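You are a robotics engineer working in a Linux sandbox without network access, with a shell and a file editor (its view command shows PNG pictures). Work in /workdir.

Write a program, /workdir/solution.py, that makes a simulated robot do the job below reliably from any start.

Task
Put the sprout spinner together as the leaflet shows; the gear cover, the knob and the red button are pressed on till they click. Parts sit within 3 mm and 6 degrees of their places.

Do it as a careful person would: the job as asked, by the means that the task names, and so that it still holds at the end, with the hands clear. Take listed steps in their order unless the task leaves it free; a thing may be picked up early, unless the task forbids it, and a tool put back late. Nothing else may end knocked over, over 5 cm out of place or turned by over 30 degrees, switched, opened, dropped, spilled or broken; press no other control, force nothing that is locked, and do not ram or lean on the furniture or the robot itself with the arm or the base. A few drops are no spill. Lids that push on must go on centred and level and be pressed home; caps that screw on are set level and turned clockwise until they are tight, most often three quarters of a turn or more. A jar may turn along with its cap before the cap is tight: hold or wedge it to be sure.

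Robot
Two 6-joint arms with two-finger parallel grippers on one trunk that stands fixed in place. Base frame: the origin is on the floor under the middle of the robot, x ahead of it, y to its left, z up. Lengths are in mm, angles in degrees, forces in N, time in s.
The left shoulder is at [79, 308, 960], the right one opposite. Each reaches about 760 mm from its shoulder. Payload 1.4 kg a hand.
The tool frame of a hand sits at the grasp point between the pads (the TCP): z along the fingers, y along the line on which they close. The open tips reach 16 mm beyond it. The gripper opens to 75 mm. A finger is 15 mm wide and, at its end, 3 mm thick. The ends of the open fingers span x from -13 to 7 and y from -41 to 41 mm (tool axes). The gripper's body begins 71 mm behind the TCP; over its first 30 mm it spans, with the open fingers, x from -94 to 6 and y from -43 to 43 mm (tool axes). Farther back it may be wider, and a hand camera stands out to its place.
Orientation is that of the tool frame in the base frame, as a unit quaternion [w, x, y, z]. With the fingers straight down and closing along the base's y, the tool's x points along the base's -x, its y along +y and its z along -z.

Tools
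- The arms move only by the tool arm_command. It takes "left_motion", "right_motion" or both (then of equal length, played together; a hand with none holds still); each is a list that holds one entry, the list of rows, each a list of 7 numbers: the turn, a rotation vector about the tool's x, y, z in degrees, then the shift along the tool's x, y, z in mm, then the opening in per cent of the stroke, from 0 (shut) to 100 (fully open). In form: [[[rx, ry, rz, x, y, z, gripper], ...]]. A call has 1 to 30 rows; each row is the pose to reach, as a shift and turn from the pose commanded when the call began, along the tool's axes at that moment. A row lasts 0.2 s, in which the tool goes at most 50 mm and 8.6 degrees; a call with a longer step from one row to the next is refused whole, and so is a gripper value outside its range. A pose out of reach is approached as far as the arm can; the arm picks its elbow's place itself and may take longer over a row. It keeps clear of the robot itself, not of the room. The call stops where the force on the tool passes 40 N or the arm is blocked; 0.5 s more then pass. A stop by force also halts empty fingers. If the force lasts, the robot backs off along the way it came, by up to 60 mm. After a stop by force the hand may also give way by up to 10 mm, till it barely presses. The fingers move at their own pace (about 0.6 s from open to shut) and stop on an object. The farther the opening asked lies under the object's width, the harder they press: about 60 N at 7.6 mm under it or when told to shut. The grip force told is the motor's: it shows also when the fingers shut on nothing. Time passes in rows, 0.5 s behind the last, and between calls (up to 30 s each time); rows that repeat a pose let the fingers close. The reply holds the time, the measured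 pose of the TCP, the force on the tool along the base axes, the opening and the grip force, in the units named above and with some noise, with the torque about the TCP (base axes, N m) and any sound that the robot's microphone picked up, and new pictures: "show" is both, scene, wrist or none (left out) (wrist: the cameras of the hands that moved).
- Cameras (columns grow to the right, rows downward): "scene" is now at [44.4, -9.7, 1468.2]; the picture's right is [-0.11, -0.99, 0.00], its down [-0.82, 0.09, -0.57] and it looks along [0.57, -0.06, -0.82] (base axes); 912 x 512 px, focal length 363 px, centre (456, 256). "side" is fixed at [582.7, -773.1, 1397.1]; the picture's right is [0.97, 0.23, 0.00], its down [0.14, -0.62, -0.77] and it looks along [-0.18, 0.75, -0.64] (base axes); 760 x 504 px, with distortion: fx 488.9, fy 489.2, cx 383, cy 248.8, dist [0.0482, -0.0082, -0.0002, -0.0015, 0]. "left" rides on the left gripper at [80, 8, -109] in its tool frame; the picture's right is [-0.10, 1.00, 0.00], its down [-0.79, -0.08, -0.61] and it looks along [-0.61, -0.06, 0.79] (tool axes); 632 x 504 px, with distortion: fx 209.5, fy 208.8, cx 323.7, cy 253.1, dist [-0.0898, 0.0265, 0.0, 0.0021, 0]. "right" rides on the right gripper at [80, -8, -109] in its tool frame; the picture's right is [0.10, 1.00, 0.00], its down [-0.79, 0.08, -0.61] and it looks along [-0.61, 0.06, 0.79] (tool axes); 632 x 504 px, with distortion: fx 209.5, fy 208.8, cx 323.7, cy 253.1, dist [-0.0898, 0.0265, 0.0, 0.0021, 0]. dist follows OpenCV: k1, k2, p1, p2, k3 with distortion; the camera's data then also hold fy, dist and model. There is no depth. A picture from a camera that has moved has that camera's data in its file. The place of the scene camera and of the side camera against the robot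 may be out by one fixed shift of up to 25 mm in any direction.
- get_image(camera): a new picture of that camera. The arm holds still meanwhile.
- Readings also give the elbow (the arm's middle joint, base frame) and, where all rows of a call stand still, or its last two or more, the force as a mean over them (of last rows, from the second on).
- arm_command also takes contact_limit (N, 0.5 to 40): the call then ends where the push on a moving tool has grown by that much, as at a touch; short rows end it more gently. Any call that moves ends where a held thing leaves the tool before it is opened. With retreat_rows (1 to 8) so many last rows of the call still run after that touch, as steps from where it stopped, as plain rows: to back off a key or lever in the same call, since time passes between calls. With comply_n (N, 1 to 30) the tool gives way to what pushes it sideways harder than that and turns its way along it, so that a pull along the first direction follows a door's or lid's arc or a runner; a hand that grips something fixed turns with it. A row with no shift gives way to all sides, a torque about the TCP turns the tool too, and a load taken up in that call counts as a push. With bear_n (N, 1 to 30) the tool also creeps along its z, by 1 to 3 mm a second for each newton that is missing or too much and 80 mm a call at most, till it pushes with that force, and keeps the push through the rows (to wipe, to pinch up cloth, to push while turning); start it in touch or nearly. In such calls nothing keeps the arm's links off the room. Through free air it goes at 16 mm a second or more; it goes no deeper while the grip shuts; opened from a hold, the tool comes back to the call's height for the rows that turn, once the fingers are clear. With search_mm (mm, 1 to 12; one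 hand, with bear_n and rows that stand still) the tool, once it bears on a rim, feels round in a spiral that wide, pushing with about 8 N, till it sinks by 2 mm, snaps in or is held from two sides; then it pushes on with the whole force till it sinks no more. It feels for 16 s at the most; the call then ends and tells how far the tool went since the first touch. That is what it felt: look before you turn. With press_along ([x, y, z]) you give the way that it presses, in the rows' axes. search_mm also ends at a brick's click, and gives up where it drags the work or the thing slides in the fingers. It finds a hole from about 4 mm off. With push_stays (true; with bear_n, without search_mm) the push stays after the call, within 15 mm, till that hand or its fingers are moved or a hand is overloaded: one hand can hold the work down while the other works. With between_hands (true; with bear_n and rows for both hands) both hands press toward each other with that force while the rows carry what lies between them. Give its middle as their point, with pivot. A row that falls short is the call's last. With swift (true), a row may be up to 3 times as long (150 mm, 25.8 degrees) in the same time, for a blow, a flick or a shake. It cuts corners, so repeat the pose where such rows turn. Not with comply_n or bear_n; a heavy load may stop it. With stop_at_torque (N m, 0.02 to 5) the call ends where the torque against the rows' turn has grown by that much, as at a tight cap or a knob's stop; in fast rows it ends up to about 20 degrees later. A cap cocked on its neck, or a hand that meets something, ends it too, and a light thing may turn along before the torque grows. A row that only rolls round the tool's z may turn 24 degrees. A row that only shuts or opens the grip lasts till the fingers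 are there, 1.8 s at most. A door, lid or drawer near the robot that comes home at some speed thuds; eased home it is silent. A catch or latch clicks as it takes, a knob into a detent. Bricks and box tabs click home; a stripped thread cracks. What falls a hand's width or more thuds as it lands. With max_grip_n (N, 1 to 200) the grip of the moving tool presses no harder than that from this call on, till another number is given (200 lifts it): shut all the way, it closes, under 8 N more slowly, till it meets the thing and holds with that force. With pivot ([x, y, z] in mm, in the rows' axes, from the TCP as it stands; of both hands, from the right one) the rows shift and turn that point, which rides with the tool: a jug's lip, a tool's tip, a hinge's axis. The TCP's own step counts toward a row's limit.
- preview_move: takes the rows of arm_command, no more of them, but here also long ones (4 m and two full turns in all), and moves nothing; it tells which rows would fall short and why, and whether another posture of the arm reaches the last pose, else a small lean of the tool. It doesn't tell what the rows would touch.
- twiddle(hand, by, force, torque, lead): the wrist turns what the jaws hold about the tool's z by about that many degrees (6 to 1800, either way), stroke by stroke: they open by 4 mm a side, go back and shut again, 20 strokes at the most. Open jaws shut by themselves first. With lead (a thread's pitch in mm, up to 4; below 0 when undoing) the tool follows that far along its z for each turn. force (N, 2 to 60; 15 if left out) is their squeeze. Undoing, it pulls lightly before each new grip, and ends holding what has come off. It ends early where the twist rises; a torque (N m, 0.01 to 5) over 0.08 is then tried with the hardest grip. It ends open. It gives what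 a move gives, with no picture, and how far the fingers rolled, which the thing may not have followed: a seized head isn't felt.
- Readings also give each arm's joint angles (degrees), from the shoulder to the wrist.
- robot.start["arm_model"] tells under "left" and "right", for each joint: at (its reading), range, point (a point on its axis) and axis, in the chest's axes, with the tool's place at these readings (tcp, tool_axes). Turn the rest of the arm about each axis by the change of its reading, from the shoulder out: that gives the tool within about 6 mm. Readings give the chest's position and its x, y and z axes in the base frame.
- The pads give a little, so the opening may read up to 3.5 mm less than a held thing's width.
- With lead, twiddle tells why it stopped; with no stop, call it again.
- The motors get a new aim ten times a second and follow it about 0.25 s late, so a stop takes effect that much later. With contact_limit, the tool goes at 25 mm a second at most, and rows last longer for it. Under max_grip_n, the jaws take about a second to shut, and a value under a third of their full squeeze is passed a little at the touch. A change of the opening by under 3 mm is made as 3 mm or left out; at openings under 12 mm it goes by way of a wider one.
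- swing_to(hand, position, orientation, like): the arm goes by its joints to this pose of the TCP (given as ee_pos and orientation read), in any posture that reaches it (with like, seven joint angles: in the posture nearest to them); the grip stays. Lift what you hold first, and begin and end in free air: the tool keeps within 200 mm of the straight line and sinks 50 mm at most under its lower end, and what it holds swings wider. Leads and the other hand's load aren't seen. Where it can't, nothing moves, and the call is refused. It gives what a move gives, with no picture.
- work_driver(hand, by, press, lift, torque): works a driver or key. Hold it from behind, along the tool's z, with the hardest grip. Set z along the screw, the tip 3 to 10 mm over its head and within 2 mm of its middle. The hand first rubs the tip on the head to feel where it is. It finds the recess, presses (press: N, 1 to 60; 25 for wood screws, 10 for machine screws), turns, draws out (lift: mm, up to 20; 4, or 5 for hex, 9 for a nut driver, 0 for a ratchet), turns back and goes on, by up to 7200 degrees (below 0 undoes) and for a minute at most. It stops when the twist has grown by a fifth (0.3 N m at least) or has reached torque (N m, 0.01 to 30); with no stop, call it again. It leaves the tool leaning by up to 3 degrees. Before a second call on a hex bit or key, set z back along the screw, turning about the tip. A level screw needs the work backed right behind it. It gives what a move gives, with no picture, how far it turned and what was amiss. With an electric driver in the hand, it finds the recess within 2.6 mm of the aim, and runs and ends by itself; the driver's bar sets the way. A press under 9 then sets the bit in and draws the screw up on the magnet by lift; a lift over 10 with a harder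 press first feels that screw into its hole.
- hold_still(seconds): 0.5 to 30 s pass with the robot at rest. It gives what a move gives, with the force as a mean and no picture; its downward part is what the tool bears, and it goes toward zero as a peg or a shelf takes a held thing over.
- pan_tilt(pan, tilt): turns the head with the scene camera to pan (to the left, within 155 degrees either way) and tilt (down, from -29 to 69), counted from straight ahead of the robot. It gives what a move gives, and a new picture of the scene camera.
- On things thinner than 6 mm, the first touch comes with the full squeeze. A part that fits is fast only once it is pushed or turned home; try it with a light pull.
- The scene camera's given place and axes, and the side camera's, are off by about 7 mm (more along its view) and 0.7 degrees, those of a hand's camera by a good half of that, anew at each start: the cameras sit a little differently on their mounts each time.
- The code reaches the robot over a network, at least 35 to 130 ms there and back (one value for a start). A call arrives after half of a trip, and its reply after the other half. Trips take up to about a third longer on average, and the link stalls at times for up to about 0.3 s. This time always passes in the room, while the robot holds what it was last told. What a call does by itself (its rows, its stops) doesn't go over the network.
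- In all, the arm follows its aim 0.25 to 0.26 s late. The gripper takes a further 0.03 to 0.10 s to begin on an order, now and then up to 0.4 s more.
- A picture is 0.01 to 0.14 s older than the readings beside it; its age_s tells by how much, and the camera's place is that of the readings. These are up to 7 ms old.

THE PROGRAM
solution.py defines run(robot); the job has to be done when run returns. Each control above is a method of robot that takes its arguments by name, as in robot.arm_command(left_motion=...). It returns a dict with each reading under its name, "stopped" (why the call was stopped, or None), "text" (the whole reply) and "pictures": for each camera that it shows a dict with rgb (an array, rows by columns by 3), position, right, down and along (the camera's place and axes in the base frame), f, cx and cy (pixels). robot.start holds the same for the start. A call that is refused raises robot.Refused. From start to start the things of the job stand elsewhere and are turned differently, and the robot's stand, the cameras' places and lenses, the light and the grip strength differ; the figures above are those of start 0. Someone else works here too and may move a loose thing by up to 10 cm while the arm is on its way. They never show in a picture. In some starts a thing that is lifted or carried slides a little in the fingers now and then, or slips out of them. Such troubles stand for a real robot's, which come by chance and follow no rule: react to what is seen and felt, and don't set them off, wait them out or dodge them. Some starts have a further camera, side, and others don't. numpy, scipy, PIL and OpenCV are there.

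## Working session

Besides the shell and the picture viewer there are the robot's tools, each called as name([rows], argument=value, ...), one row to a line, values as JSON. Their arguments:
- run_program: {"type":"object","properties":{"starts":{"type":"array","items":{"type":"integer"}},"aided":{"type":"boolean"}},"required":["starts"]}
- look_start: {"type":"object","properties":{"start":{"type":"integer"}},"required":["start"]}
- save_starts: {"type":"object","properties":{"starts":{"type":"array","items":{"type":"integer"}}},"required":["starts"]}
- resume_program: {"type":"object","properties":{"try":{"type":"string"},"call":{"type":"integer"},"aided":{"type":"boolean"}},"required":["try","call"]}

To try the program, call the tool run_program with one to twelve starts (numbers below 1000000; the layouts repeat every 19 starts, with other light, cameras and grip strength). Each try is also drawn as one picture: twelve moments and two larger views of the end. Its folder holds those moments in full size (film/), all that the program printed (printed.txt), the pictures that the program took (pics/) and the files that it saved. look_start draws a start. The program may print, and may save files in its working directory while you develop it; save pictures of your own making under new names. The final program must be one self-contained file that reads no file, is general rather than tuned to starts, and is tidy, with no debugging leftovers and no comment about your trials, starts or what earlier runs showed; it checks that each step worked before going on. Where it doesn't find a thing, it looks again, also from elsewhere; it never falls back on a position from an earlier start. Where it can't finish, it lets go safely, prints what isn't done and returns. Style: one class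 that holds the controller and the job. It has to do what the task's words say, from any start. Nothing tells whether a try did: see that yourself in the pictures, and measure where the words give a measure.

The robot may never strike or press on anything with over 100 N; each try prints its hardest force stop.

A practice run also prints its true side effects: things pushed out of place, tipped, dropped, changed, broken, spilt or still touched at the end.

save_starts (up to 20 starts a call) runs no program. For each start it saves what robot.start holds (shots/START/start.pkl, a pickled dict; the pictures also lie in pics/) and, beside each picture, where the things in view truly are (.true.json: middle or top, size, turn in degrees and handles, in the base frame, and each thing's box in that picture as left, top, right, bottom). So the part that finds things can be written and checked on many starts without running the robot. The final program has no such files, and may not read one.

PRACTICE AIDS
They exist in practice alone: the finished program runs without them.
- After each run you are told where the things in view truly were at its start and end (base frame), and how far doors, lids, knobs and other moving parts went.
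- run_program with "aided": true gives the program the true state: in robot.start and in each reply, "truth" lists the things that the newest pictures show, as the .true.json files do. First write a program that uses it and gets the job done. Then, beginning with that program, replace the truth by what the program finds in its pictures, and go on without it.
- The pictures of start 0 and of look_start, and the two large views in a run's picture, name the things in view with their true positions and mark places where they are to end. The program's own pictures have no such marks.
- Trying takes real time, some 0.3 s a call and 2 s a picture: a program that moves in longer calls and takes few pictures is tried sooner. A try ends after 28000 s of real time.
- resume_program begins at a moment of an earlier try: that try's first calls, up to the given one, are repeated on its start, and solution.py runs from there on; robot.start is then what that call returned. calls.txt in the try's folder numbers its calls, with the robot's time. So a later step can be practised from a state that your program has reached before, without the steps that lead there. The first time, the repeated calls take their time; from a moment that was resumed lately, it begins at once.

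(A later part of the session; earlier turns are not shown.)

```bash
cd /workdir && cat src/a_geometry.py src/b_parts.py
```

```text
"""Puts the sprout spinner together in the order of its leaflet."""
from itertools import product
from types import SimpleNamespace as Record

import cv2
import numpy as np
from scipy.ndimage import grey_erosion
from scipy.spatial import ConvexHull
from scipy.spatial.transform import Rotation

cv2.setNumThreads(1)

# ---------------------------------------------------------------- poses (4 x 4, mm)

UP = np.array([0.0, 0.0, 1.0])
DEG = np.pi / 180
FAR = 28.0


def rot(vector):
    return cv2.Rodrigues(np.asarray(vector, float))[0]


def rotvec(R):
    return Rotation.from_matrix(R[:3, :3]).as_rotvec()


def rz(degrees):
    return rot([0, 0, degrees * DEG])


def pose(R=np.eye(3), p=(0, 0, 0)):
    T = np.eye(4)
    T[:3, :3], T[:3, 3] = R[:3, :3], p
    return T


def shift(x=0.0, y=0.0, z=0.0):
    return pose(p=(x, y, z))


def inv(T):
    return pose(T[:3, :3].T, -T[:3, :3].T @ T[:3, 3])


def apply(T, points):
    return np.asarray(points, float) @ T[:3, :3].T + T[:3, 3]


def nudge(T, d):
    """T shifted by d[:3] and turned about its own origin by d[3:], both in the outer axes."""
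    return pose(rot(d[3:]) @ T[:3, :3], T[:3, 3] + d[:3])


def gap(A, B):
    """The nudge that takes B to A."""
    return np.r_[A[:3, 3] - B[:3, 3], rotvec(A[:3, :3] @ B[:3, :3].T)]


def carry(lever):
    """Turns the nudge of a body into that of a point at this lever."""
    return np.block([[np.eye(3), -skew(lever)], [np.zeros((3, 3)), np.eye(3)]])


def twice(T):
    return np.kron(np.eye(2), T[:3, :3])


def doubt(across, along, tilt, spin):
    """The covariance of a nudge, from its spread across and along z in mm, and off and about z in degrees."""
    return np.diag([across, across, along, tilt * DEG, tilt * DEG, spin * DEG]) ** 2


def norm(v):
    return np.linalg.norm(v, axis=-1)


def unit(v):
    v = np.asarray(v, float)
    return v / (norm(v)[..., None] + 1e-12)


def skew(v):
    return np.array([[0, -v[2], v[1]], [v[2], 0, -v[0]], [-v[1], v[0], 0]])


def square_up(M):
    u, _, v = np.linalg.svd(M)
    return u @ v


def wrap(degrees, period=360.0):
    return (degrees + period / 2) % period - period / 2


def heading(v):
    return np.arctan2(v[1], v[0]) / DEG


def angle(a, b):
    return np.arccos(np.clip(unit(a) @ unit(b), -1, 1)) / DEG


def turn_onto(a, b):
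    """The shortest rotation that takes direction a to direction b."""
    return rot(unit(np.cross(a, b) + 1e-9) * angle(a, b) * DEG)


# ---------------------------------------------------------------- solids and their edges


def lathe(profile, at=(0, 0), cut=False):
    """A counter-clockwise (radius, height) outline turned about an upright axis."""
    return Record(kind="lathe", outline=list(profile), at=np.array([*at, 0.0]), cut=cut)


def rod(r, z0, z1, at=(0, 0), bevel=0.0, cut=False):
    top = [(r, z1 - bevel), (r - bevel, z1)] if bevel else [(r, z1)]
    return lathe([(0, z0), (r, z0), *top, (0, z1)], at, cut)


def prism(outline, z0, z1, cut=False):
    return Record(kind="prism", outline=list(outline), z0=z0, z1=z1, cut=cut)


def box(x0, x1, y0, y1, z0, z1, cut=False):
    return prism([(x0, y0), (x1, y0), (x1, y1), (x0, y1)], z0, z1, cut)


def cube(side, z0, z1, cut=False):
    return box(-side / 2, side / 2, -side / 2, side / 2, z0, z1, cut)


def cog(teeth, root, tip, root_width, tip_width, z0, z1, phase=0.0):
    tooth = np.array([(root, -root_width / 2), (tip, -tip_width / 2), (tip, tip_width / 2), (root, root_width / 2)])
    return prism([tuple(p) for k in range(teeth) for p in tooth @ rz(phase + 360 * k / teeth)[:2, :2].T], z0, z1)


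def hull(points):
    return Record(kind="hull", points=np.array(points, float), planes=ConvexHull(points).equations, cut=False)


def sides(outline):
    return zip(outline, outline[1:] + outline[:1])


def in_outline(outline, x, y):
    inside = np.zeros(np.broadcast(x, y).shape, bool)
    for (a, b), (c, d) in sides(outline):
        if b != d:
            inside ^= ((b > y) != (d > y)) & (x < a + (y - b) * (c - a) / (d - b))
    return inside


def in_solids(solids, x, y, z):
    inside = np.zeros(np.broadcast(x, y, z).shape, bool)
    for s in solids:
        if s.kind == "lathe":
            here = in_outline(s.outline, np.hypot(x - s.at[0], y - s.at[1]) + 1e-6, z)
        elif s.kind == "prism":
            here = in_outline(s.outline, x, y) & ((z >= s.z0) & (z <= s.z1))
        else:
            here = np.ones_like(inside)
            for a, b, c, d in s.planes:
                here &= a * x + b * y + c * z + d <= 0
        inside = inside & ~here if s.cut else inside | here
    return inside


def edge_points(solids, step):
    """Points and tangents along all edges, wider apart on large ones, and the cones that show an outline."""
    def count(length, size):
        return max(1, int(length / (step * (1 + size / 90))))

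    P, T, cones = [np.zeros((0, 3))], [np.zeros((0, 3))], []
    for s in solids:
        if s.kind == "lathe":
            for (r, z), (r1, z1) in sides(s.outline):
                if r > 0:
                    n = count(2 * np.pi * r, 2 * r)
                    t = (np.arange(n) + 0.5) * 2 * np.pi / n
                    P.append(s.at + np.c_[r * np.cos(t), r * np.sin(t), np.full(n, z)])
                    T.append(np.c_[-np.sin(t), np.cos(t), 0 * t])
                if r + r1 > 0 and z1 > z and not s.cut:
                    cones.append((s.at, r, z, r1, z1, count(z1 - z, z1 - z)))
        elif s.kind == "prism":
            for p, q in sides(s.outline):
                for u, v in np.array([[(*p, s.z0), (*q, s.z0)], [(*p, s.z1), (*q, s.z1)], [(*p, s.z0), (*p, s.z1)]]):
                    n = count(norm(v - u), norm(v - u))
                    P.append(u + np.outer((np.arange(n) + 0.5) / n, v - u))
                    T.append(np.tile(unit(v - u), (n, 1)))
    return np.vstack(P), np.vstack(T), cones


def make_grid(solids, cell, border):
    corners = np.vstack([edge_points(solids, 1.0)[0]] + [s.points for s in solids if s.kind == "hull"])
    low = corners.min(0) - border
    steps = [np.arange(a, b + cell, cell, dtype=np.float32) for a, b in zip(low, corners.max(0) + border)]
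    return Record(grid=in_solids(solids, *np.ix_(*steps)), low=low, high=np.array([s[-1] for s in steps]), cell=cell)


def make_field(solids, cell):
    """The distance from a body, for each cell near it."""
    field = make_grid(solids, cell, FAR + cell / 2)
    squares, steps = np.where(field.grid, np.float32(0), np.float32(1e4)), np.arange(-int(FAR / cell), int(FAR / cell) + 1)
    for shape in ((-1, 1, 1), (1, -1, 1), (1, 1, -1)):
        squares = grey_erosion(squares, structure=-steps.reshape(shape) ** 2, mode="nearest")
    field.grid = np.minimum(cell * (np.sqrt(squares) - 0.5), 2 * FAR).astype(np.float16)
    return field


def make_shape(solids, colour, cell, marks=None):
    """A body as filled cells, with the sharp edges of all or the marked solids and the faces that meet at each."""
    P, T, cones = edge_points(marks or solids, 1.3)
    across = unit(np.cross(T, [0.31, 0.53, 0.79]))
    t = (np.arange(36) + 0.3) * np.pi / 18
    ring = across[:, None] * np.cos(t)[:, None] + np.cross(T, across)[:, None] * np.sin(t)[:, None]
    filled = in_solids(solids, *np.moveaxis(P[:, None] + 0.25 * ring, -1, 0))
    share = filled.mean(1)
    keep = (share > 0.05) & (share < 0.9) & (abs(share - 0.5) > 0.04)
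    N = -unit((ring * filled[..., None]).sum(1))
    return Record(P=P[keep], T=T[keep], N=N[keep], bend=np.pi * (0.5 - share[keep]), cones=cones,
                  colour=np.array(colour, float), **vars(make_grid(solids, cell, 2 * cell)))


def contours(shape, eye):
    """Sharp edges and outlines of round faces as seen from eye: points, tangents, outward normals, bends."""
    P, T, N, bend = [shape.P], [shape.T], [shape.N], [shape.bend]
    for at, r0, z0, r1, z1, n in shape.cones:
        e, slope, f = eye - at, (r1 - r0) / (z1 - z0), (np.arange(n) + 0.5) / n
        cosine = (r0 + slope * (e[2] - z0)) / max(np.hypot(*e[:2]), 1e-6)
        for side in (-1, 1):
            t = np.arctan2(e[1], e[0]) + side * np.arccos(np.clip(cosine, -1, 1))
            out = np.array([np.cos(t), np.sin(t), 0])
            P.append(at + np.outer(r0 + f * (r1 - r0), out) + np.outer(z0 + f * (z1 - z0), UP))
            T.append(np.tile(unit(out * slope + UP), (n, 1)))
            N.append(np.tile(unit(out - slope * UP) * (1 if abs(cosine) < 1 else -1), (n, 1)))
            bend.append(np.full(n, 0.3))
    return np.vstack(P), np.vstack(T), np.vstack(N), np.concatenate(bend)


def value_at(shape, X):
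    i = np.clip(np.rint((X - shape.low) / shape.cell).astype(np.int32), 0, np.array(shape.grid.shape) - 1)
    return shape.grid[i[..., 0], i[..., 1], i[..., 2]]


def first_hit(shape, A, B):
    """The share of each way from A to B at which it enters the shape; inf where it doesn't."""
    D = np.where(abs(B - A) < 1e-9, 1e-9, B - A)
    a, b = (shape.low - A) / D, (shape.high - A) / D
    t0, t1 = np.maximum(np.minimum(a, b).max(1), 0), np.minimum(np.maximum(a, b).min(1), 1)
    near, hit = t1 > t0, np.full(len(A), np.inf)
    if near.any():
        n = int(np.clip(((t1 - t0) * norm(D))[near].max() / (2.5 * shape.cell), 4, 90))
        t = t0[near, None] + (t1 - t0)[near, None] * np.linspace(0, 1, n) ** 1.3
        hit[near] = np.where(value_at(shape, A[near, None] + t[..., None] * D[near, None]), t, np.inf).min(1)
    return hit


# ---------------------------------------------------------------- the parts (origin: the middle of the foot)

WHITE, TABLE, WOOD, BLACK = (185, 185, 183), (170, 170, 165), (155, 118, 78), (30, 30, 30)
COLOURS = {"white": WHITE, "green": (85, 135, 25), "yellow": (170, 122, 15), "red": (160, 16, 14), "grey": (60, 62, 68)}
BOARD = np.array([150.0, 400.0, 16.0])
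RING = lathe([(5.6, 0), (13.8, 0), (13.8, 15.6), (5.6, 15.6)], at=(-85, -130))
PAD = np.array([0.5, 0, 10])
HOLD = [("tool", float, (4, 4)), ("width", float), ("opening", float), ("cost", float)]
SMALL_PITCH, LARGE_PITCH = 360 / 10, 360 / 22


def grips(face, width, gaps, spins, across=(1, 0, 0), x=0.0, cost=0.0, spare=14.0):
    """Tool poses that pinch a part from every side along an upright line, the tips a gap short of the face's far end."""
    y = unit(across)
    line, found = unit(UP - y * y[2]), []
    for side, pitch, short in product((-1, 1), range(0, 360, 10), gaps):
        z = rot(y * pitch * DEG) @ -line
        R, from_above = np.c_[np.cross(side * y, z), side * y, z], z @ line < 1e-6
        lowest = 6 * abs(z @ line) + 6.5 * abs(R[:, 0] @ line)
        pad = x * np.eye(3)[0] + line * (face[0] + short + lowest if from_above else face[1] - short - lowest)
        found += [(pose(rz(spin)) @ pose(R, pad - R @ PAD), width, min(width + spare, 75.0), cost + 0.25 * (short - gaps[0]))
                  for spin in spins]
    return found


def make_part(solids, tint, cell, holds, spot, keys=(), clear=(), symmetry=None):
    """spot: radius and height of its patch of colour; keys: (solids, turns) that tell how it is turned."""
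    shape = make_shape(solids, COLOURS[tint], cell)
    cloud = edge_points([*solids, *clear], 2.5)[0]
    filled = np.argwhere(shape.grid)
    centre = (shape.low + shape.high) / 2
    return Record(shape=shape, tint=tint, holds=np.array(holds, HOLD), spot=spot, symmetry=symmetry, centre=centre, cloud=cloud,
                  radius=norm(cloud - centre).max(), hull=cloud[ConvexHull(cloud).vertices],
                  inner=shape.low + cell * filled[np.random.RandomState(0).randint(len(filled), size=200)],
                  field=make_field([*solids, *clear], 1.5 if cell > 0.55 else 1.0),
                  keys=[(make_shape(solids, COLOURS[tint], cell, marks), spins) for marks, spins in keys])


def make_parts():
    half, whole = range(0, 180, 15), range(0, 360, 15)
    lugs = [solid for s in (-1, 1) for solid in (box(s * 74.4, s * 97, -12, 12, 72.6, 76),
                                                 rod(2.9, 76, 87, (s * 86.6, 0), bevel=1))]
    ears = [solid for s in (-1, 1) for solid in (box(s * 73, s * 86.4, -7.3, 7.3, 0, 4.5), rod(9.9, 0, 4.5, (s * 86.4, 0)),
                                                 rod(3.3, 0, 4.5, (s * 86.4, 0), cut=True))]
    posts = [rod(3.6, 4, 14, (31.8, 0)), rod(3.5, 4, 11.2, (-47.3, 0)),
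             *[box(-12.2, 43.5, s * 29.2, s * 32.3, 4, 8.9) for s in (-1, 1)]]
    socket = cube(8.9, 9.2, 19, cut=True)
    small_teeth, small_shaft = cog(10, 7.7, 11.7, 3.6, 1.7, 14.5, 21), cube(8, 0, 14.5)
    large_teeth, large_shaft = cog(22, 19.7, 23.9, 2.8, 1.5, 0, 7.6, LARGE_PITCH / 2), cube(10, 19.6, 30)
    cover_hole = rod(7.9, 13, 15, (10.3, 0), cut=True)
    return {
        "bowl": make_part(
            [rod(64, 0, 3.7), rod(13.9, 3.7, 7.2), rod(4.9, 7.2, 18.5, bevel=1.5), *lugs], "white", 0.8,
            grips((52, 76), 3, (2, 9), whole, across=(1, 0, -0.145), x=62.5, spare=20), (62, 3),
            keys=[(lugs, range(-90, 90, 4))], clear=[lathe([(61, 3), (64, 0), (75, 76), (72, 76)])], symmetry=180),
        "basket": make_part(
            [lathe([(5, 0), (48.7, 0), (61.5, 49.2), (63.2, 49.2), (63.2, 54), (59, 54), (46.7, 4.3), (9.2, 4.3),
                    (9.2, 13.7), (5, 13.7)])], "green", 0.8,
            grips((4.3, 13.7), 18.4, (2.2, 3.5), half), (60, 35)),
        "plate": make_part(
            [lathe([(0, 0), (58.6, 0), (58.6, 5.4), (63, 5.4), (63, 9.2), (11, 9.2), (11, 19), (0, 19)]), socket],
            "grey", 0.6, grips((9.2, 19), 22, (2.2, 3.5), half), (60, 8),
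            keys=[([socket], range(-45, 45, 5))], symmetry=90),
        "lid": make_part(
            [lathe([(7, 0), (75, 0), (75, 15), (72, 15), (72, 4), (7, 4)]), *ears, *posts], "white", 0.5,
            grips((4, 15), 3, (2.2,), whole, x=73.5, spare=16), (73, 8),
            keys=[(ears + posts, range(-180, 180, 4))], symmetry=360),
        "small gear": make_part(
            [small_teeth, small_shaft], "yellow", 0.25,
            grips((14.5, 21), 22.8, (1.8,), range(18, 180, 36)), (11, 16),
            keys=[([small_teeth], range(-18, 18, 4)), ([small_shaft], SMALL_PITCH * np.arange(-2, 3))], symmetry=180),
        "large gear": make_part(
            [large_teeth, rod(6.9, 7.6, 19.6), large_shaft, rod(4, 0, 11, cut=True)], "yellow", 0.3,
            grips((7.6, 19.6), 14, (2.2, 4), half), (22, 8),
            keys=[([large_teeth], range(-8, 8, 2)), ([large_shaft], LARGE_PITCH * np.arange(-5, 6))], symmetry=180),
        "gear cover": make_part(
            [box(-40, 40, -29, 29, 0, 15), box(-38, 38, -27, 27, 0, 13, cut=True), cover_hole], "green", 0.4,
            grips((0, 15), 58, (7,), (90,), spare=17), (30, 12),
            keys=[([cover_hole], (0, 180))], symmetry=360),
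        "crank": make_part(
            [rod(12, 0, 11.7), box(0, 44, -6.7, 6.7, 5.9, 11.7), rod(9.9, 5.9, 11.7, (43.9, 0)),
             rod(3.8, 11.7, 23, (43.9, 0)), cube(10.6, 0, 11.7, cut=True)], "grey", 0.3,
            grips((0, 11.7), 24, (2.2, 4), range(45, 136, 15))
            + grips((0, 11.7), 13.4, (2.2, 4), (0,), across=(0, 1, 0), x=22, cost=1), (13, 9), symmetry=360),
        "knob": make_part(
            [lathe([(4, 0), (8.5, 0), (11.5, 21), (7.7, 26), (0, 26), (0, 12), (4, 12)])], "green", 0.3,
            grips((6, 26), 23, (4, 8), half), (11, 14)),
        "button": make_part(
            [lathe([(3.7, 0), (9.8, 0), (9.8, 12.2), (8.8, 15), (0, 15), (0, 9), (3.7, 9)])], "red", 0.3,
            grips((0, 15), 19.6, (3.5, 6), half), (9, 8)),
    }


def seat(on, at, entry, click=False):
    """Where a part belongs on another, and how far above that it first meets it."""
    return Record(on=on, T=shift(*at), entry=entry, click=click)


SEATS = {
    "basket": seat("bowl", (0, 0, 7.2), 11.3),
    "plate": seat("bowl", (0, 0, 55.8), 5.4),
    "lid": seat("bowl", (0, 0, 76), 11),
    "small gear": seat("lid", (0, 0, -10.5), 14.5),
    "large gear": seat("lid", (31.8, 0, 4), 10),
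    "gear cover": seat("lid", (21.5, 0, 4), 17, click=True),
    "crank": seat("large gear", (0, 0, 19.6), 10.4),
    "knob": seat("crank", (43.9, 0, 11.7), 11.3, click=True),
    "button": seat("lid", (-47.3, 0, 4), 7.2, click=True),
}


# ---------------------------------------------------------------- the hand (tool frame)

FINGER = [(16, -6, 3), (8, -11, 4), (0, -18, 5), (-14, -30, 7.6), (-37, -50, 17), (-60, -70, 28)]


def finger_shape(side):
    """A finger as it hides things, from its rows of height, front edge and thickness."""
    rows = [[(x, side * y, z + 1.5) for x in (front - 1.5, 8.5) for y in (-0.8, thick + 1.5)] for z, front, thick in FINGER]
    return make_shape([hull(a + b) for a, b in zip(rows, rows[1:])], BLACK, 0.8)


def hand_cloud(opening):
    """Points on the hand and wrist, each with the room that it needs."""
    heights, fronts, thicks = np.array(FINGER[::-1], float).T
    points = []
    for z in (16, 13.5, 11, 8, 5, 1.5, -2, -6, -10, -15, -20, -26, -32, -39, -46, -53, -60):
        front, thick, room = np.interp(z, heights, fronts), np.interp(z, heights, thicks), np.clip((4 - z) / 16, 0, 4)
        points += [(x, side * (opening / 2 + y), z, room)
                   for x in np.linspace(front, 7, 5) for y in (0.3, thick) for side in (-1, 1)]
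    points += [(x, y, z, 7) for x in np.linspace(-94, 6, 7) for y in np.linspace(-43, 43, 6) for z in (-68, -100)]
    points += [(-44 + 42 * np.cos(t), 42 * np.sin(t), z, 10) for t in np.arange(10) * np.pi / 5 for z in (-130, -165, -200)]
    points += [(x, 0, -124, 14) for x in (10, 28, 46, 64)] + [(88, y, -120, 25) for y in (-8, 8)]
    return np.array(points)


def finger_edges(opening):
    """The fingers' outline as the hand's own camera sees it against a wall, each line with the finger on its right."""
    tip, knee, root = (6.1, 2.86, 13.46), (6.3, 7.59, -13.76), (6.6, 19.2, -42)
    rear, front, far = (5, 0.3, 14), (-7.7, -0.05, 11.5), (-50.25, 2.44, -36.9)
    P, tangent = [], []
    for a, b, n in ((knee, tip, 16), (root, knee, 16), (front, far, 16), (rear, front, 3), (tip, rear, 2)):
        for side in (-1, 1):
            u, v = (np.add([a, b], (0, opening / 2, 0)) * (1, side, 1))[::side]
            P.append(u + np.outer(np.linspace(0.12, 0.88, n), v - u))
            tangent += [unit(v - u)] * n
    return Record(P=np.vstack(P), tangent=np.array(tangent), filters=np.full((len(tangent), 3), -0.3),
                  trust=np.full(len(tangent), 2.0))
```

```bash
cd /workdir && cat src/c_vision.py src/d_arm.py
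```

```text
# ---------------------------------------------------------------- pictures

DARK = 25.0
COLOUR_METRIC = np.linalg.inv(0.3 ** 2 + 0.12 ** 2 * np.eye(3))
EDGE_NOISE = 0.7


def make_view(picture):
    axes = np.array([picture["right"], picture["down"], picture["along"]], float).T
    return Record(image=cv2.GaussianBlur(picture["rgb"].astype(np.float32), (0, 0), 0.6),
                  focal=np.array([picture["f"], picture.get("fy", picture["f"])]),
                  centre=np.array([picture["cx"], picture["cy"]]),
                  dist=np.array(picture.get("dist", np.zeros(5)), float),
                  told=pose(square_up(axes), picture["position"]))


def project(view, X):
    """Pixels of points in the camera's frame."""
    x, y = np.moveaxis(X[..., :2] / np.maximum(X[..., 2:], 1), -1, 0)
    k1, k2, p1, p2, k3 = view.dist
    r = np.minimum(x * x + y * y, 8)
    g = 1 + r * (k1 + r * (k2 + r * k3))
    bent = [x * g + 2 * p1 * x * y + p2 * (r + 2 * x * x), y * g + p1 * (r + 2 * y * y) + 2 * p2 * x * y]
    return np.stack(bent, -1) * view.focal + view.centre


def rays(view, pixels):
    pixels = np.asarray(pixels, float)
    X = np.concatenate([(pixels - view.centre) / view.focal, np.ones(pixels.shape[:-1] + (1,))], -1)
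    for _ in range(12):
        X[..., :2] += 0.8 * (pixels - project(view, X)) / view.focal
    return unit(X)


def sample(image, pixels):
    pixels = np.asarray(pixels, np.float32)
    return cv2.remap(image, pixels[..., 0], pixels[..., 1], cv2.INTER_LINEAR, borderMode=cv2.BORDER_REPLICATE)


def in_picture(view, X, margin=6):
    u, (rows, columns) = project(view, X), view.image.shape[:2]
    return (X[..., 2] > 15) & (u > margin).all(-1) & (u < (columns - margin, rows - margin)).all(-1)


def expected_edges(view, shape, T, others, up, limit=420):
    """The edges of a shape at T that the camera sees, and the step in colour that each should show.

    others holds (shape, pose) of what may stand before or behind it; all is in the camera's frame.
    """
    eye = inv(T)[:3, 3]
    P, tangent, N, bend = contours(shape, eye)
    chosen = np.nonzero(in_picture(view, apply(T, P)))[0]
    chosen = chosen[::1 + len(chosen) // (3 * limit)]
    start = P[chosen] + N[chosen] * 1.6 * shape.cell
    chosen = chosen[np.isinf(first_hit(shape, start, np.broadcast_to(eye, start.shape)))]
    whole = len(chosen)
    for other, at in others:
        X = apply(inv(at) @ T, P[chosen] + N[chosen] * 0.8 + unit(eye - P[chosen]) * 2.0)
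        chosen = chosen[np.isinf(first_hit(other, X, np.broadcast_to(inv(at)[:3, 3], X.shape)))]
    shown = len(chosen) / max(whole, 1)
    chosen = chosen[np.linspace(0, len(chosen) - 1, min(len(chosen), limit)).astype(int)]
    P, tangent, N, bend = P[chosen], tangent[chosen], N[chosen], bend[chosen, None]
    sight = unit(P - eye)
    right = np.cross(sight, tangent)
    clear = norm(right) > 0.35
    right = unit(right)
    across = np.cross(N, tangent)
    start = P + (N * 0.7 + right * np.sign((right * N).sum(1))[:, None]) * 1.6 * shape.cell
    depth, behind = np.full(len(P), 1.0), np.tile(TABLE, (len(P), 1)).astype(float)
    for other, at in [(shape, T), *others]:
        to = inv(at) @ T
        hit = first_hit(other, apply(to, start), apply(to, start + 300 * sight))
        behind[hit < depth] = other.colour * (0.75 if other is shape else 0.9)
        depth = np.minimum(depth, hit)
    colours = [behind.copy(), behind.copy()]
    for side in (-1, 1):
        normal = N * np.cos(bend) + side * across * np.sin(bend)
        spread = side * across * np.cos(bend) - N * np.sin(bend)
        lit = shape.colour * (0.55 + 0.45 * np.clip(normal @ (T[:3, :3].T @ up), -0.3, 1))[:, None]
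        facing, on_right = (normal * sight).sum(1) < -0.03, (spread * right).sum(1) > 0
        colours[1][facing & on_right] = lit[facing & on_right]
        colours[0][facing & ~on_right] = lit[facing & ~on_right]
    step = np.log(colours[1] + DARK) - np.log(colours[0] + DARK)
    filters = step @ COLOUR_METRIC
    contrast = (filters * step).sum(1)
    good = clear & (contrast > 0.12)
    return Record(P=P[good], tangent=tangent[good], filters=(filters / (contrast[:, None] + 1e-9))[good],
                  trust=np.minimum(np.sqrt(contrast[good]) / 1.5, 1), shown=shown)


def edge_slopes(view, edges, T):
    """Pixels and normals of the edges, and how far a nudge of T moves each along its normal."""
    X = apply(T, edges.P)
    u = project(view, X)
    t = unit(project(view, X + 0.2 * edges.tangent @ T[:3, :3].T) - u)
    n = np.c_[-t[:, 1], t[:, 0]]
    G = np.stack([((project(view, X + 0.01 * e) - u) * n).sum(1) / 0.01 for e in np.eye(3)], 1)
    return u, n, np.c_[G, np.cross(X - T[:3, 3], G)]


def edge_response(view, edges, u, n, reach):
    """For each edge and each half pixel across it: the step found there, as a share of the expected one."""
    offsets = np.arange(-reach - 1, reach + 1.01, 0.5)
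    line = u[:, None] + offsets[:, None] * n[:, None]
    along = np.c_[n[:, 1], -n[:, 0]][:, None]
    colour = sum(sample(view.image, line + a * along) for a in (-0.7, 0.7)) / 2 + DARK
    if reach > 3:
        level = (np.log(colour) * edges.filters[:, None]).sum(2)
    else:
        level = (colour * (edges.filters / colour.mean(1))[:, None]).sum(2)
    return 1.6 * (level[:, 4:] - level[:, :-4])


def fit_edges(view, edges, T, prior, covariance, search=True):
    """The pose near the prior at which the edges lie on the picture's, with what the picture tells of it."""
    stiffness = np.linalg.inv(covariance)
    if search:
        spread, dice = np.linalg.cholesky(covariance), np.random.RandomState(0)
        for scale in (1.0, 0.55, 0.3, 0.15):
            u, n, J = edge_slopes(view, edges, T)
            pixels = scale * np.median(norm(J @ spread))
            if pixels < 0.45:
                break
            few, reach = slice(None, None, 1 + len(u) // 220), int(np.clip(3.5 * pixels, 4, 24))
            found = np.clip(edge_response(view, edges, u, n, reach)[few], 0, 0.7) * edges.trust[few, None]
            found = cv2.GaussianBlur(found.astype(np.float32), (0, 1), 0.3 + 0.5 * pixels)
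            tries = np.vstack([np.zeros(6), dice.randn(900, 6) @ spread.T * scale * 1.2])
            at = np.clip(np.rint((tries @ J[few].T + reach) * 2), 0, 4 * reach).astype(int)
            off = tries + gap(T, prior)
            score = found[np.arange(len(found)), at].mean(1) - 0.0015 * ((off @ stiffness) * off).sum(1)
            T = nudge(T, tries[score.argmax()])
    for width in (1.5, 1.0, 0.7, 0.7):
        u, n, J = edge_slopes(view, edges, T)
        found, offsets = edge_response(view, edges, u, n, 3), np.arange(-2.5, 2.6, 0.5)
        a, b, c = found[:, :-2], found[:, 1:-1], found[:, 2:]
        merit = np.where((b > a) & (b >= c) & (b > 0.08), np.minimum(b, 1) * np.exp(-(offsets / width) ** 2 / 4), 0)
        best = (np.arange(len(u)), merit.argmax(1))
        miss = (offsets + 0.25 * (a - c) / np.minimum(a - 2 * b + c, -1e-6))[best]
        strength = np.where(merit[best] > 0, np.minimum(b[best] / 0.5, 1), 0)
        step = np.zeros(6)
        for _ in range(3):
            left = miss - J @ step
            weight = edges.trust * strength / (1 + (left / (0.6 * width)) ** 2) ** 2
            told = J.T @ (J * weight[:, None]) / EDGE_NOISE ** 2
            pull = J.T @ (weight * miss) / EDGE_NOISE ** 2
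            step = np.linalg.solve(told + stiffness, pull - stiffness @ gap(T, prior))
        T = nudge(T, step)
    agree = edges.trust * strength * np.exp(-(miss - J @ step) ** 2 / 1.0)
    return Record(T=T, told=told, pull=pull - told @ step, quality=agree.sum() / edges.trust.sum())


def edge_support(view, edges, T, blur):
    """How much of the expected steps the picture shows within about blur pixels of the edges."""
    u, n, _ = edge_slopes(view, edges, T)
    found = np.clip(edge_response(view, edges, u, n, 4), 0, 0.7)
    near = np.exp(-0.5 * (np.arange(-4, 4.1, 0.5) / blur) ** 2)
    return (found @ near / near.sum() * edges.trust).sum(), edges.trust.sum()


def white_level(image):
    """The colour that walls and the table have in this camera."""
    pixels = image[::6, ::6].reshape(-1, 3) + 4
    bright, warm = pixels.mean(1), pixels[:, 0] / pixels[:, 2]
    chosen = (bright > np.percentile(bright, 55)) & (pixels.max(1) < 258)
    return np.median(pixels[chosen & (warm <= np.percentile(warm[chosen], 60))], 0)


def tint_masks(image, white):
    level = np.log(image / white.astype(np.float32) + 0.06)
    a, b, bright = level[..., 0] - level[..., 1], level[..., 1] - level[..., 2], (image / white).mean(2)
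    plain = (abs(a + 0.02) < 0.1) & (abs(b) < 0.18)
    return {"green": (a < -0.04) & (b > 0.3), "yellow": (a > 0.05) & (a < 0.7) & (b > 0.62), "red": a > 0.8,
            "grey": plain & (bright < 0.48) & (bright > 0.06), "white": plain & (bright > 0.48),
            "wood": (a > 0.09) & (a < 0.45) & (b > 0.18) & (b < 0.62)}


def fit_board(view, T, covariance):
    """A rough pose of the board: wood lies within its outline and the white table around it."""
    side = cv2.GaussianBlur(view.tints["wood"].astype(np.float32) - view.tints["white"], (0, 0), 1.5)
    side[[0, -1]] = side[:, [0, -1]] = 0
    rim = np.array([(s, t) for s in (-1, 1) for t in np.linspace(-1, 1, 17)] + [(t, s) for s in (-1, 1) for t in np.linspace(-1, 1, 9)])
    borders = np.array([-90, -40, -15, -5, 5, 15, 40])
    points = np.vstack([np.c_[rim * (BOARD[:2] + border), np.zeros(len(rim))] for border in borders])
    inside, dice, start, stiffness = np.repeat(-np.sign(borders), len(rim)), np.random.RandomState(0), T, np.linalg.inv(covariance)
    for _ in range(10):
        tries, levers = dice.randn(300, 6) @ np.linalg.cholesky(covariance).T, points @ T[:3, :3].T
        X = T[:3, 3] + levers + tries[:, None, :3] + np.cross(tries[:, None, 3:], levers)
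        off = tries + gap(T, start)
        score = (sample(side, project(view, X)) * inside).mean(1) - 0.001 * ((off @ stiffness) * off).sum(1)
        best = tries[np.argsort(-score)[:30]]
        T, covariance = nudge(T, best.mean(0)), 0.25 * covariance + np.cov(best.T)
    return T


def patch_scores(view, mask, board, radius, height):
    """Places on the table, and how well a round patch of the mask shows at each."""
    x, y = np.meshgrid(np.arange(-260.0, 300, 2), np.arange(-640.0, 640, 2))
    places = np.stack([x, y, 0 * x], -1)
    top = sample(mask.astype(np.float32), project(view, apply(board, places + height * UP)))
    r = 2 * np.hypot(*np.mgrid[-50:51, -50:51])
    disc, around = r < radius, (r > radius + 7) & (r < radius + 22)
    score = cv2.filter2D(top, -1, (disc / disc.sum() - 0.8 * around / around.sum()).astype(np.float32))
    return places, np.where((x > -BOARD[0] - 25) & (x < BOARD[0] + 40) & (abs(y) < 570), score, -1)


def outline_planes(view, mask, centre, radius):
    """Normals of planes through the camera that touch the patch of the mask nearest to centre, or None."""
    size = view.focal[0] * radius / norm(centre)
    joined = cv2.morphologyEx(mask.astype(np.uint8), cv2.MORPH_CLOSE, np.ones((3, 3), np.uint8))
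    _, labels, stats, middles = cv2.connectedComponentsWithStats(cv2.morphologyEx(joined, cv2.MORPH_OPEN, np.ones((2, 2), np.uint8)))
    off = norm(middles - project(view, centre)) / (size + 25)
    merit = np.where(off < 1.5, np.minimum(stats[:, 4] / size ** 2, 1) * np.exp(-off ** 2), 0)[1:]
    if not len(merit) or merit.max() < 0.08:
        return None
    corners = cv2.convexHull(np.argwhere(labels == 1 + merit.argmax())[:, ::-1].astype(np.float32))[:, 0]
    sights = rays(view, corners - 0.5 + 0.3 * unit(corners - corners.mean(0)))
    axis = unit(sights.mean(0))
    t = np.arange(24) * np.pi / 12
    out = np.c_[np.cos(t), np.sin(t), 0 * t] @ turn_onto(UP, axis).T
    return unit(out - np.outer(((sights / (sights @ axis)[:, None]) @ out.T).max(0), axis))


def fit_outlines(part, normals, offsets):
    """Poses at which the part touches these planes (normal . x = offset), each with its misfit in mm."""
    corners = part.hull[::1 + len(part.hull) // 160]

    def misfit(R):
        reach = offsets - np.concatenate([(normals @ some @ corners.T).max(2) for some in np.array_split(R, 1 + len(R) // 200)])
        weight = np.ones_like(reach)
        for _ in range(3):
            A = normals.T * weight[:, None]
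            p = np.linalg.solve(A @ normals + 1e-6 * np.eye(3), A @ reach[..., None])[..., 0]
            weight = 1 / (1 + (reach - p @ normals.T) ** 2)
        return -np.log(weight).mean(1), p

    n = np.arange(150)
    height, about = 1 - 2 * n / 149, n * 2.39996
    ups = np.c_[np.sqrt(1 - height ** 2) * np.cos(about), np.sqrt(1 - height ** 2) * np.sin(about), height]
    spins = range(0, 360, 15) if part.symmetry == 360 else [0]
    R = np.array([turn_onto(UP, up) for up in ups])[:, None] @ np.array([rz(spin) for spin in spins])
    R, dice, found = R.reshape(-1, 3, 3), np.random.RandomState(0), []
    cost = misfit(R)[0]
    for _ in range(6):
        best = R[cost.argmin()]
        like = (R * best).sum((1, 2)) > 2.5 if part.symmetry == 360 else R[:, :, 2] @ best[:, 2] > 0.75
        cost[like] = np.inf
        for scale in (7, 4, 2, 1):
            tries = Rotation.from_rotvec(np.vstack([np.zeros(3), dice.randn(40, 3)]) * scale * DEG).as_matrix() @ best
            value, p = misfit(tries)
            best, entry = tries[value.argmin()], (np.sqrt(value.min()), pose(tries[value.argmin()], p[value.argmin()]))
        found.append(entry)
    return sorted(found, key=lambda entry: entry[0])


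# ---------------------------------------------------------------- arms (joint angles in radians)

AXES = (2, 1, 1, 1, 0, 2)


def turns(axis, angles):
    """Poses turned about the x, y or z axis by each of the angles."""
    T = np.tile(np.eye(4), np.shape(angles) + (1, 1))
    i, j = (axis + 1) % 3, (axis + 2) % 3
    T[..., i, i] = T[..., j, j] = np.cos(angles)
    T[..., j, i], T[..., i, j] = np.sin(angles), -np.sin(angles)
    return T


def make_arm(model, chest):
    """Link lengths and joint limits, with the angles counted from the arm stretched upward."""
    at, limits, points, axes = (np.delete(np.array(model[k], float), 2, 0) for k in ("at", "range", "point", "axis"))
    points += chest
    tool = pose(square_up(np.array(model["tool_axes"]).T), np.add(model["tcp"], chest))
    wrist = points[4] + axes[4] * ((points[5] - points[4]) @ axes[4])
    lengths = norm(np.diff([*points[1:4], wrist], axis=0))
    links = [shift(*points[0, :2], points[1, 2]), shift(norm((points[1] - points[0])[:2])),
             *[shift(z=length) for length in lengths], np.eye(4), shift(*-apply(inv(tool), wrist))]
    arm = Record(links=links, lengths=lengths)
    q = solve_arm(arm, tool)
    sense = np.sign((joint_axes(arm, q)[0] * axes).sum(1))
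    arm.low, arm.high = np.sort(q[:, None] + sense[:, None] * (limits - at[:, None]) * DEG).T + [[3 * DEG], [-3 * DEG]]
    arm.low[2] = 27 * DEG
    return arm


def arm_frames(arm, q):
    frames = [np.eye(4)]
    for k, axis in enumerate(AXES):
        frames.append(frames[-1] @ arm.links[k] @ turns(axis, q[..., k]))
    return frames[1:] + [frames[-1] @ arm.links[6]]


def joint_axes(arm, q):
    """The joints' axes, and the nudge of the tool for a turn of each joint."""
    frames = arm_frames(arm, q)
    axes = np.array([T[:3, axis] for T, axis in zip(frames, AXES)])
    levers = frames[-1][:3, 3] - np.array(frames[:6])[:, :3, 3]
    return axes, np.c_[np.cross(axes, levers), axes].T


def solve_arm(arm, T):
    """Joint angles for tool poses; out of reach, the elbow comes out straight."""
    upper, fore, link = arm.lengths
    x, y, z = np.moveaxis((T @ inv(arm.links[6]))[..., :3, 3] - arm.links[0][:3, 3], -1, 0)
    swing = np.arctan2(y, x)
    R = turns(2, -swing) @ T
    pitch = np.arctan2(R[..., 0, 2], R[..., 2, 2]) % (2 * np.pi)
    out, up = np.hypot(x, y) - arm.links[1][0, 3] - link * np.sin(pitch), z - link * np.cos(pitch)
    elbow = np.arccos(np.clip((out ** 2 + up ** 2 - upper ** 2 - fore ** 2) / (2 * upper * fore), -1, 1))
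    shoulder = np.arctan2(out, up) - np.arctan2(fore * np.sin(elbow), upper + fore * np.cos(elbow))
    return np.stack([swing, shoulder, elbow, pitch - shoulder - elbow, -np.arcsin(np.clip(R[..., 1, 2], -1, 1)),
                     np.arctan2(R[..., 1, 0], R[..., 1, 1])], -1)


def slack(arm, q):
    """Degrees left to the nearest joint limit."""
    return np.minimum(q - arm.low, arm.high - q).min(-1) / DEG


def tool_poses(arm, q):
    return arm_frames(arm, np.asarray(q))[-1]


def aimed(p, yaw, pitch):
    """The tool at p with the fingers pitched from straight down toward the heading yaw."""
    return pose(rz(yaw) @ rot([0, (180 - pitch) * DEG, 0]), p)


def raised(T, height):
    T = np.array(T)
    T[..., 2, 3] += height
    return T


def paced(arm, path, pace):
    """A path of joint angles in rows of at most pace mm, eased at both ends."""
    T = tool_poses(arm, path)
    turned = np.arccos(np.clip(((T[1:, :3, :3] * T[:-1, :3, :3]).sum((1, 2)) - 1) / 2, -1, 1)) / DEG
    effort = np.r_[0, np.cumsum(np.maximum(norm(np.diff(T[:, :3, 3], axis=0)) / pace, turned / min(7, pace / 2)) + 1e-9)]
    rows = int(effort[-1]) + 3
    speed = np.minimum(np.minimum(np.arange(rows), np.arange(rows)[::-1]) / 3 + 1 / 3, 1)
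    return np.stack([np.interp(np.cumsum(speed) / speed.sum() * effort[-1], effort, joint) for joint in np.transpose(path)], 1)
```

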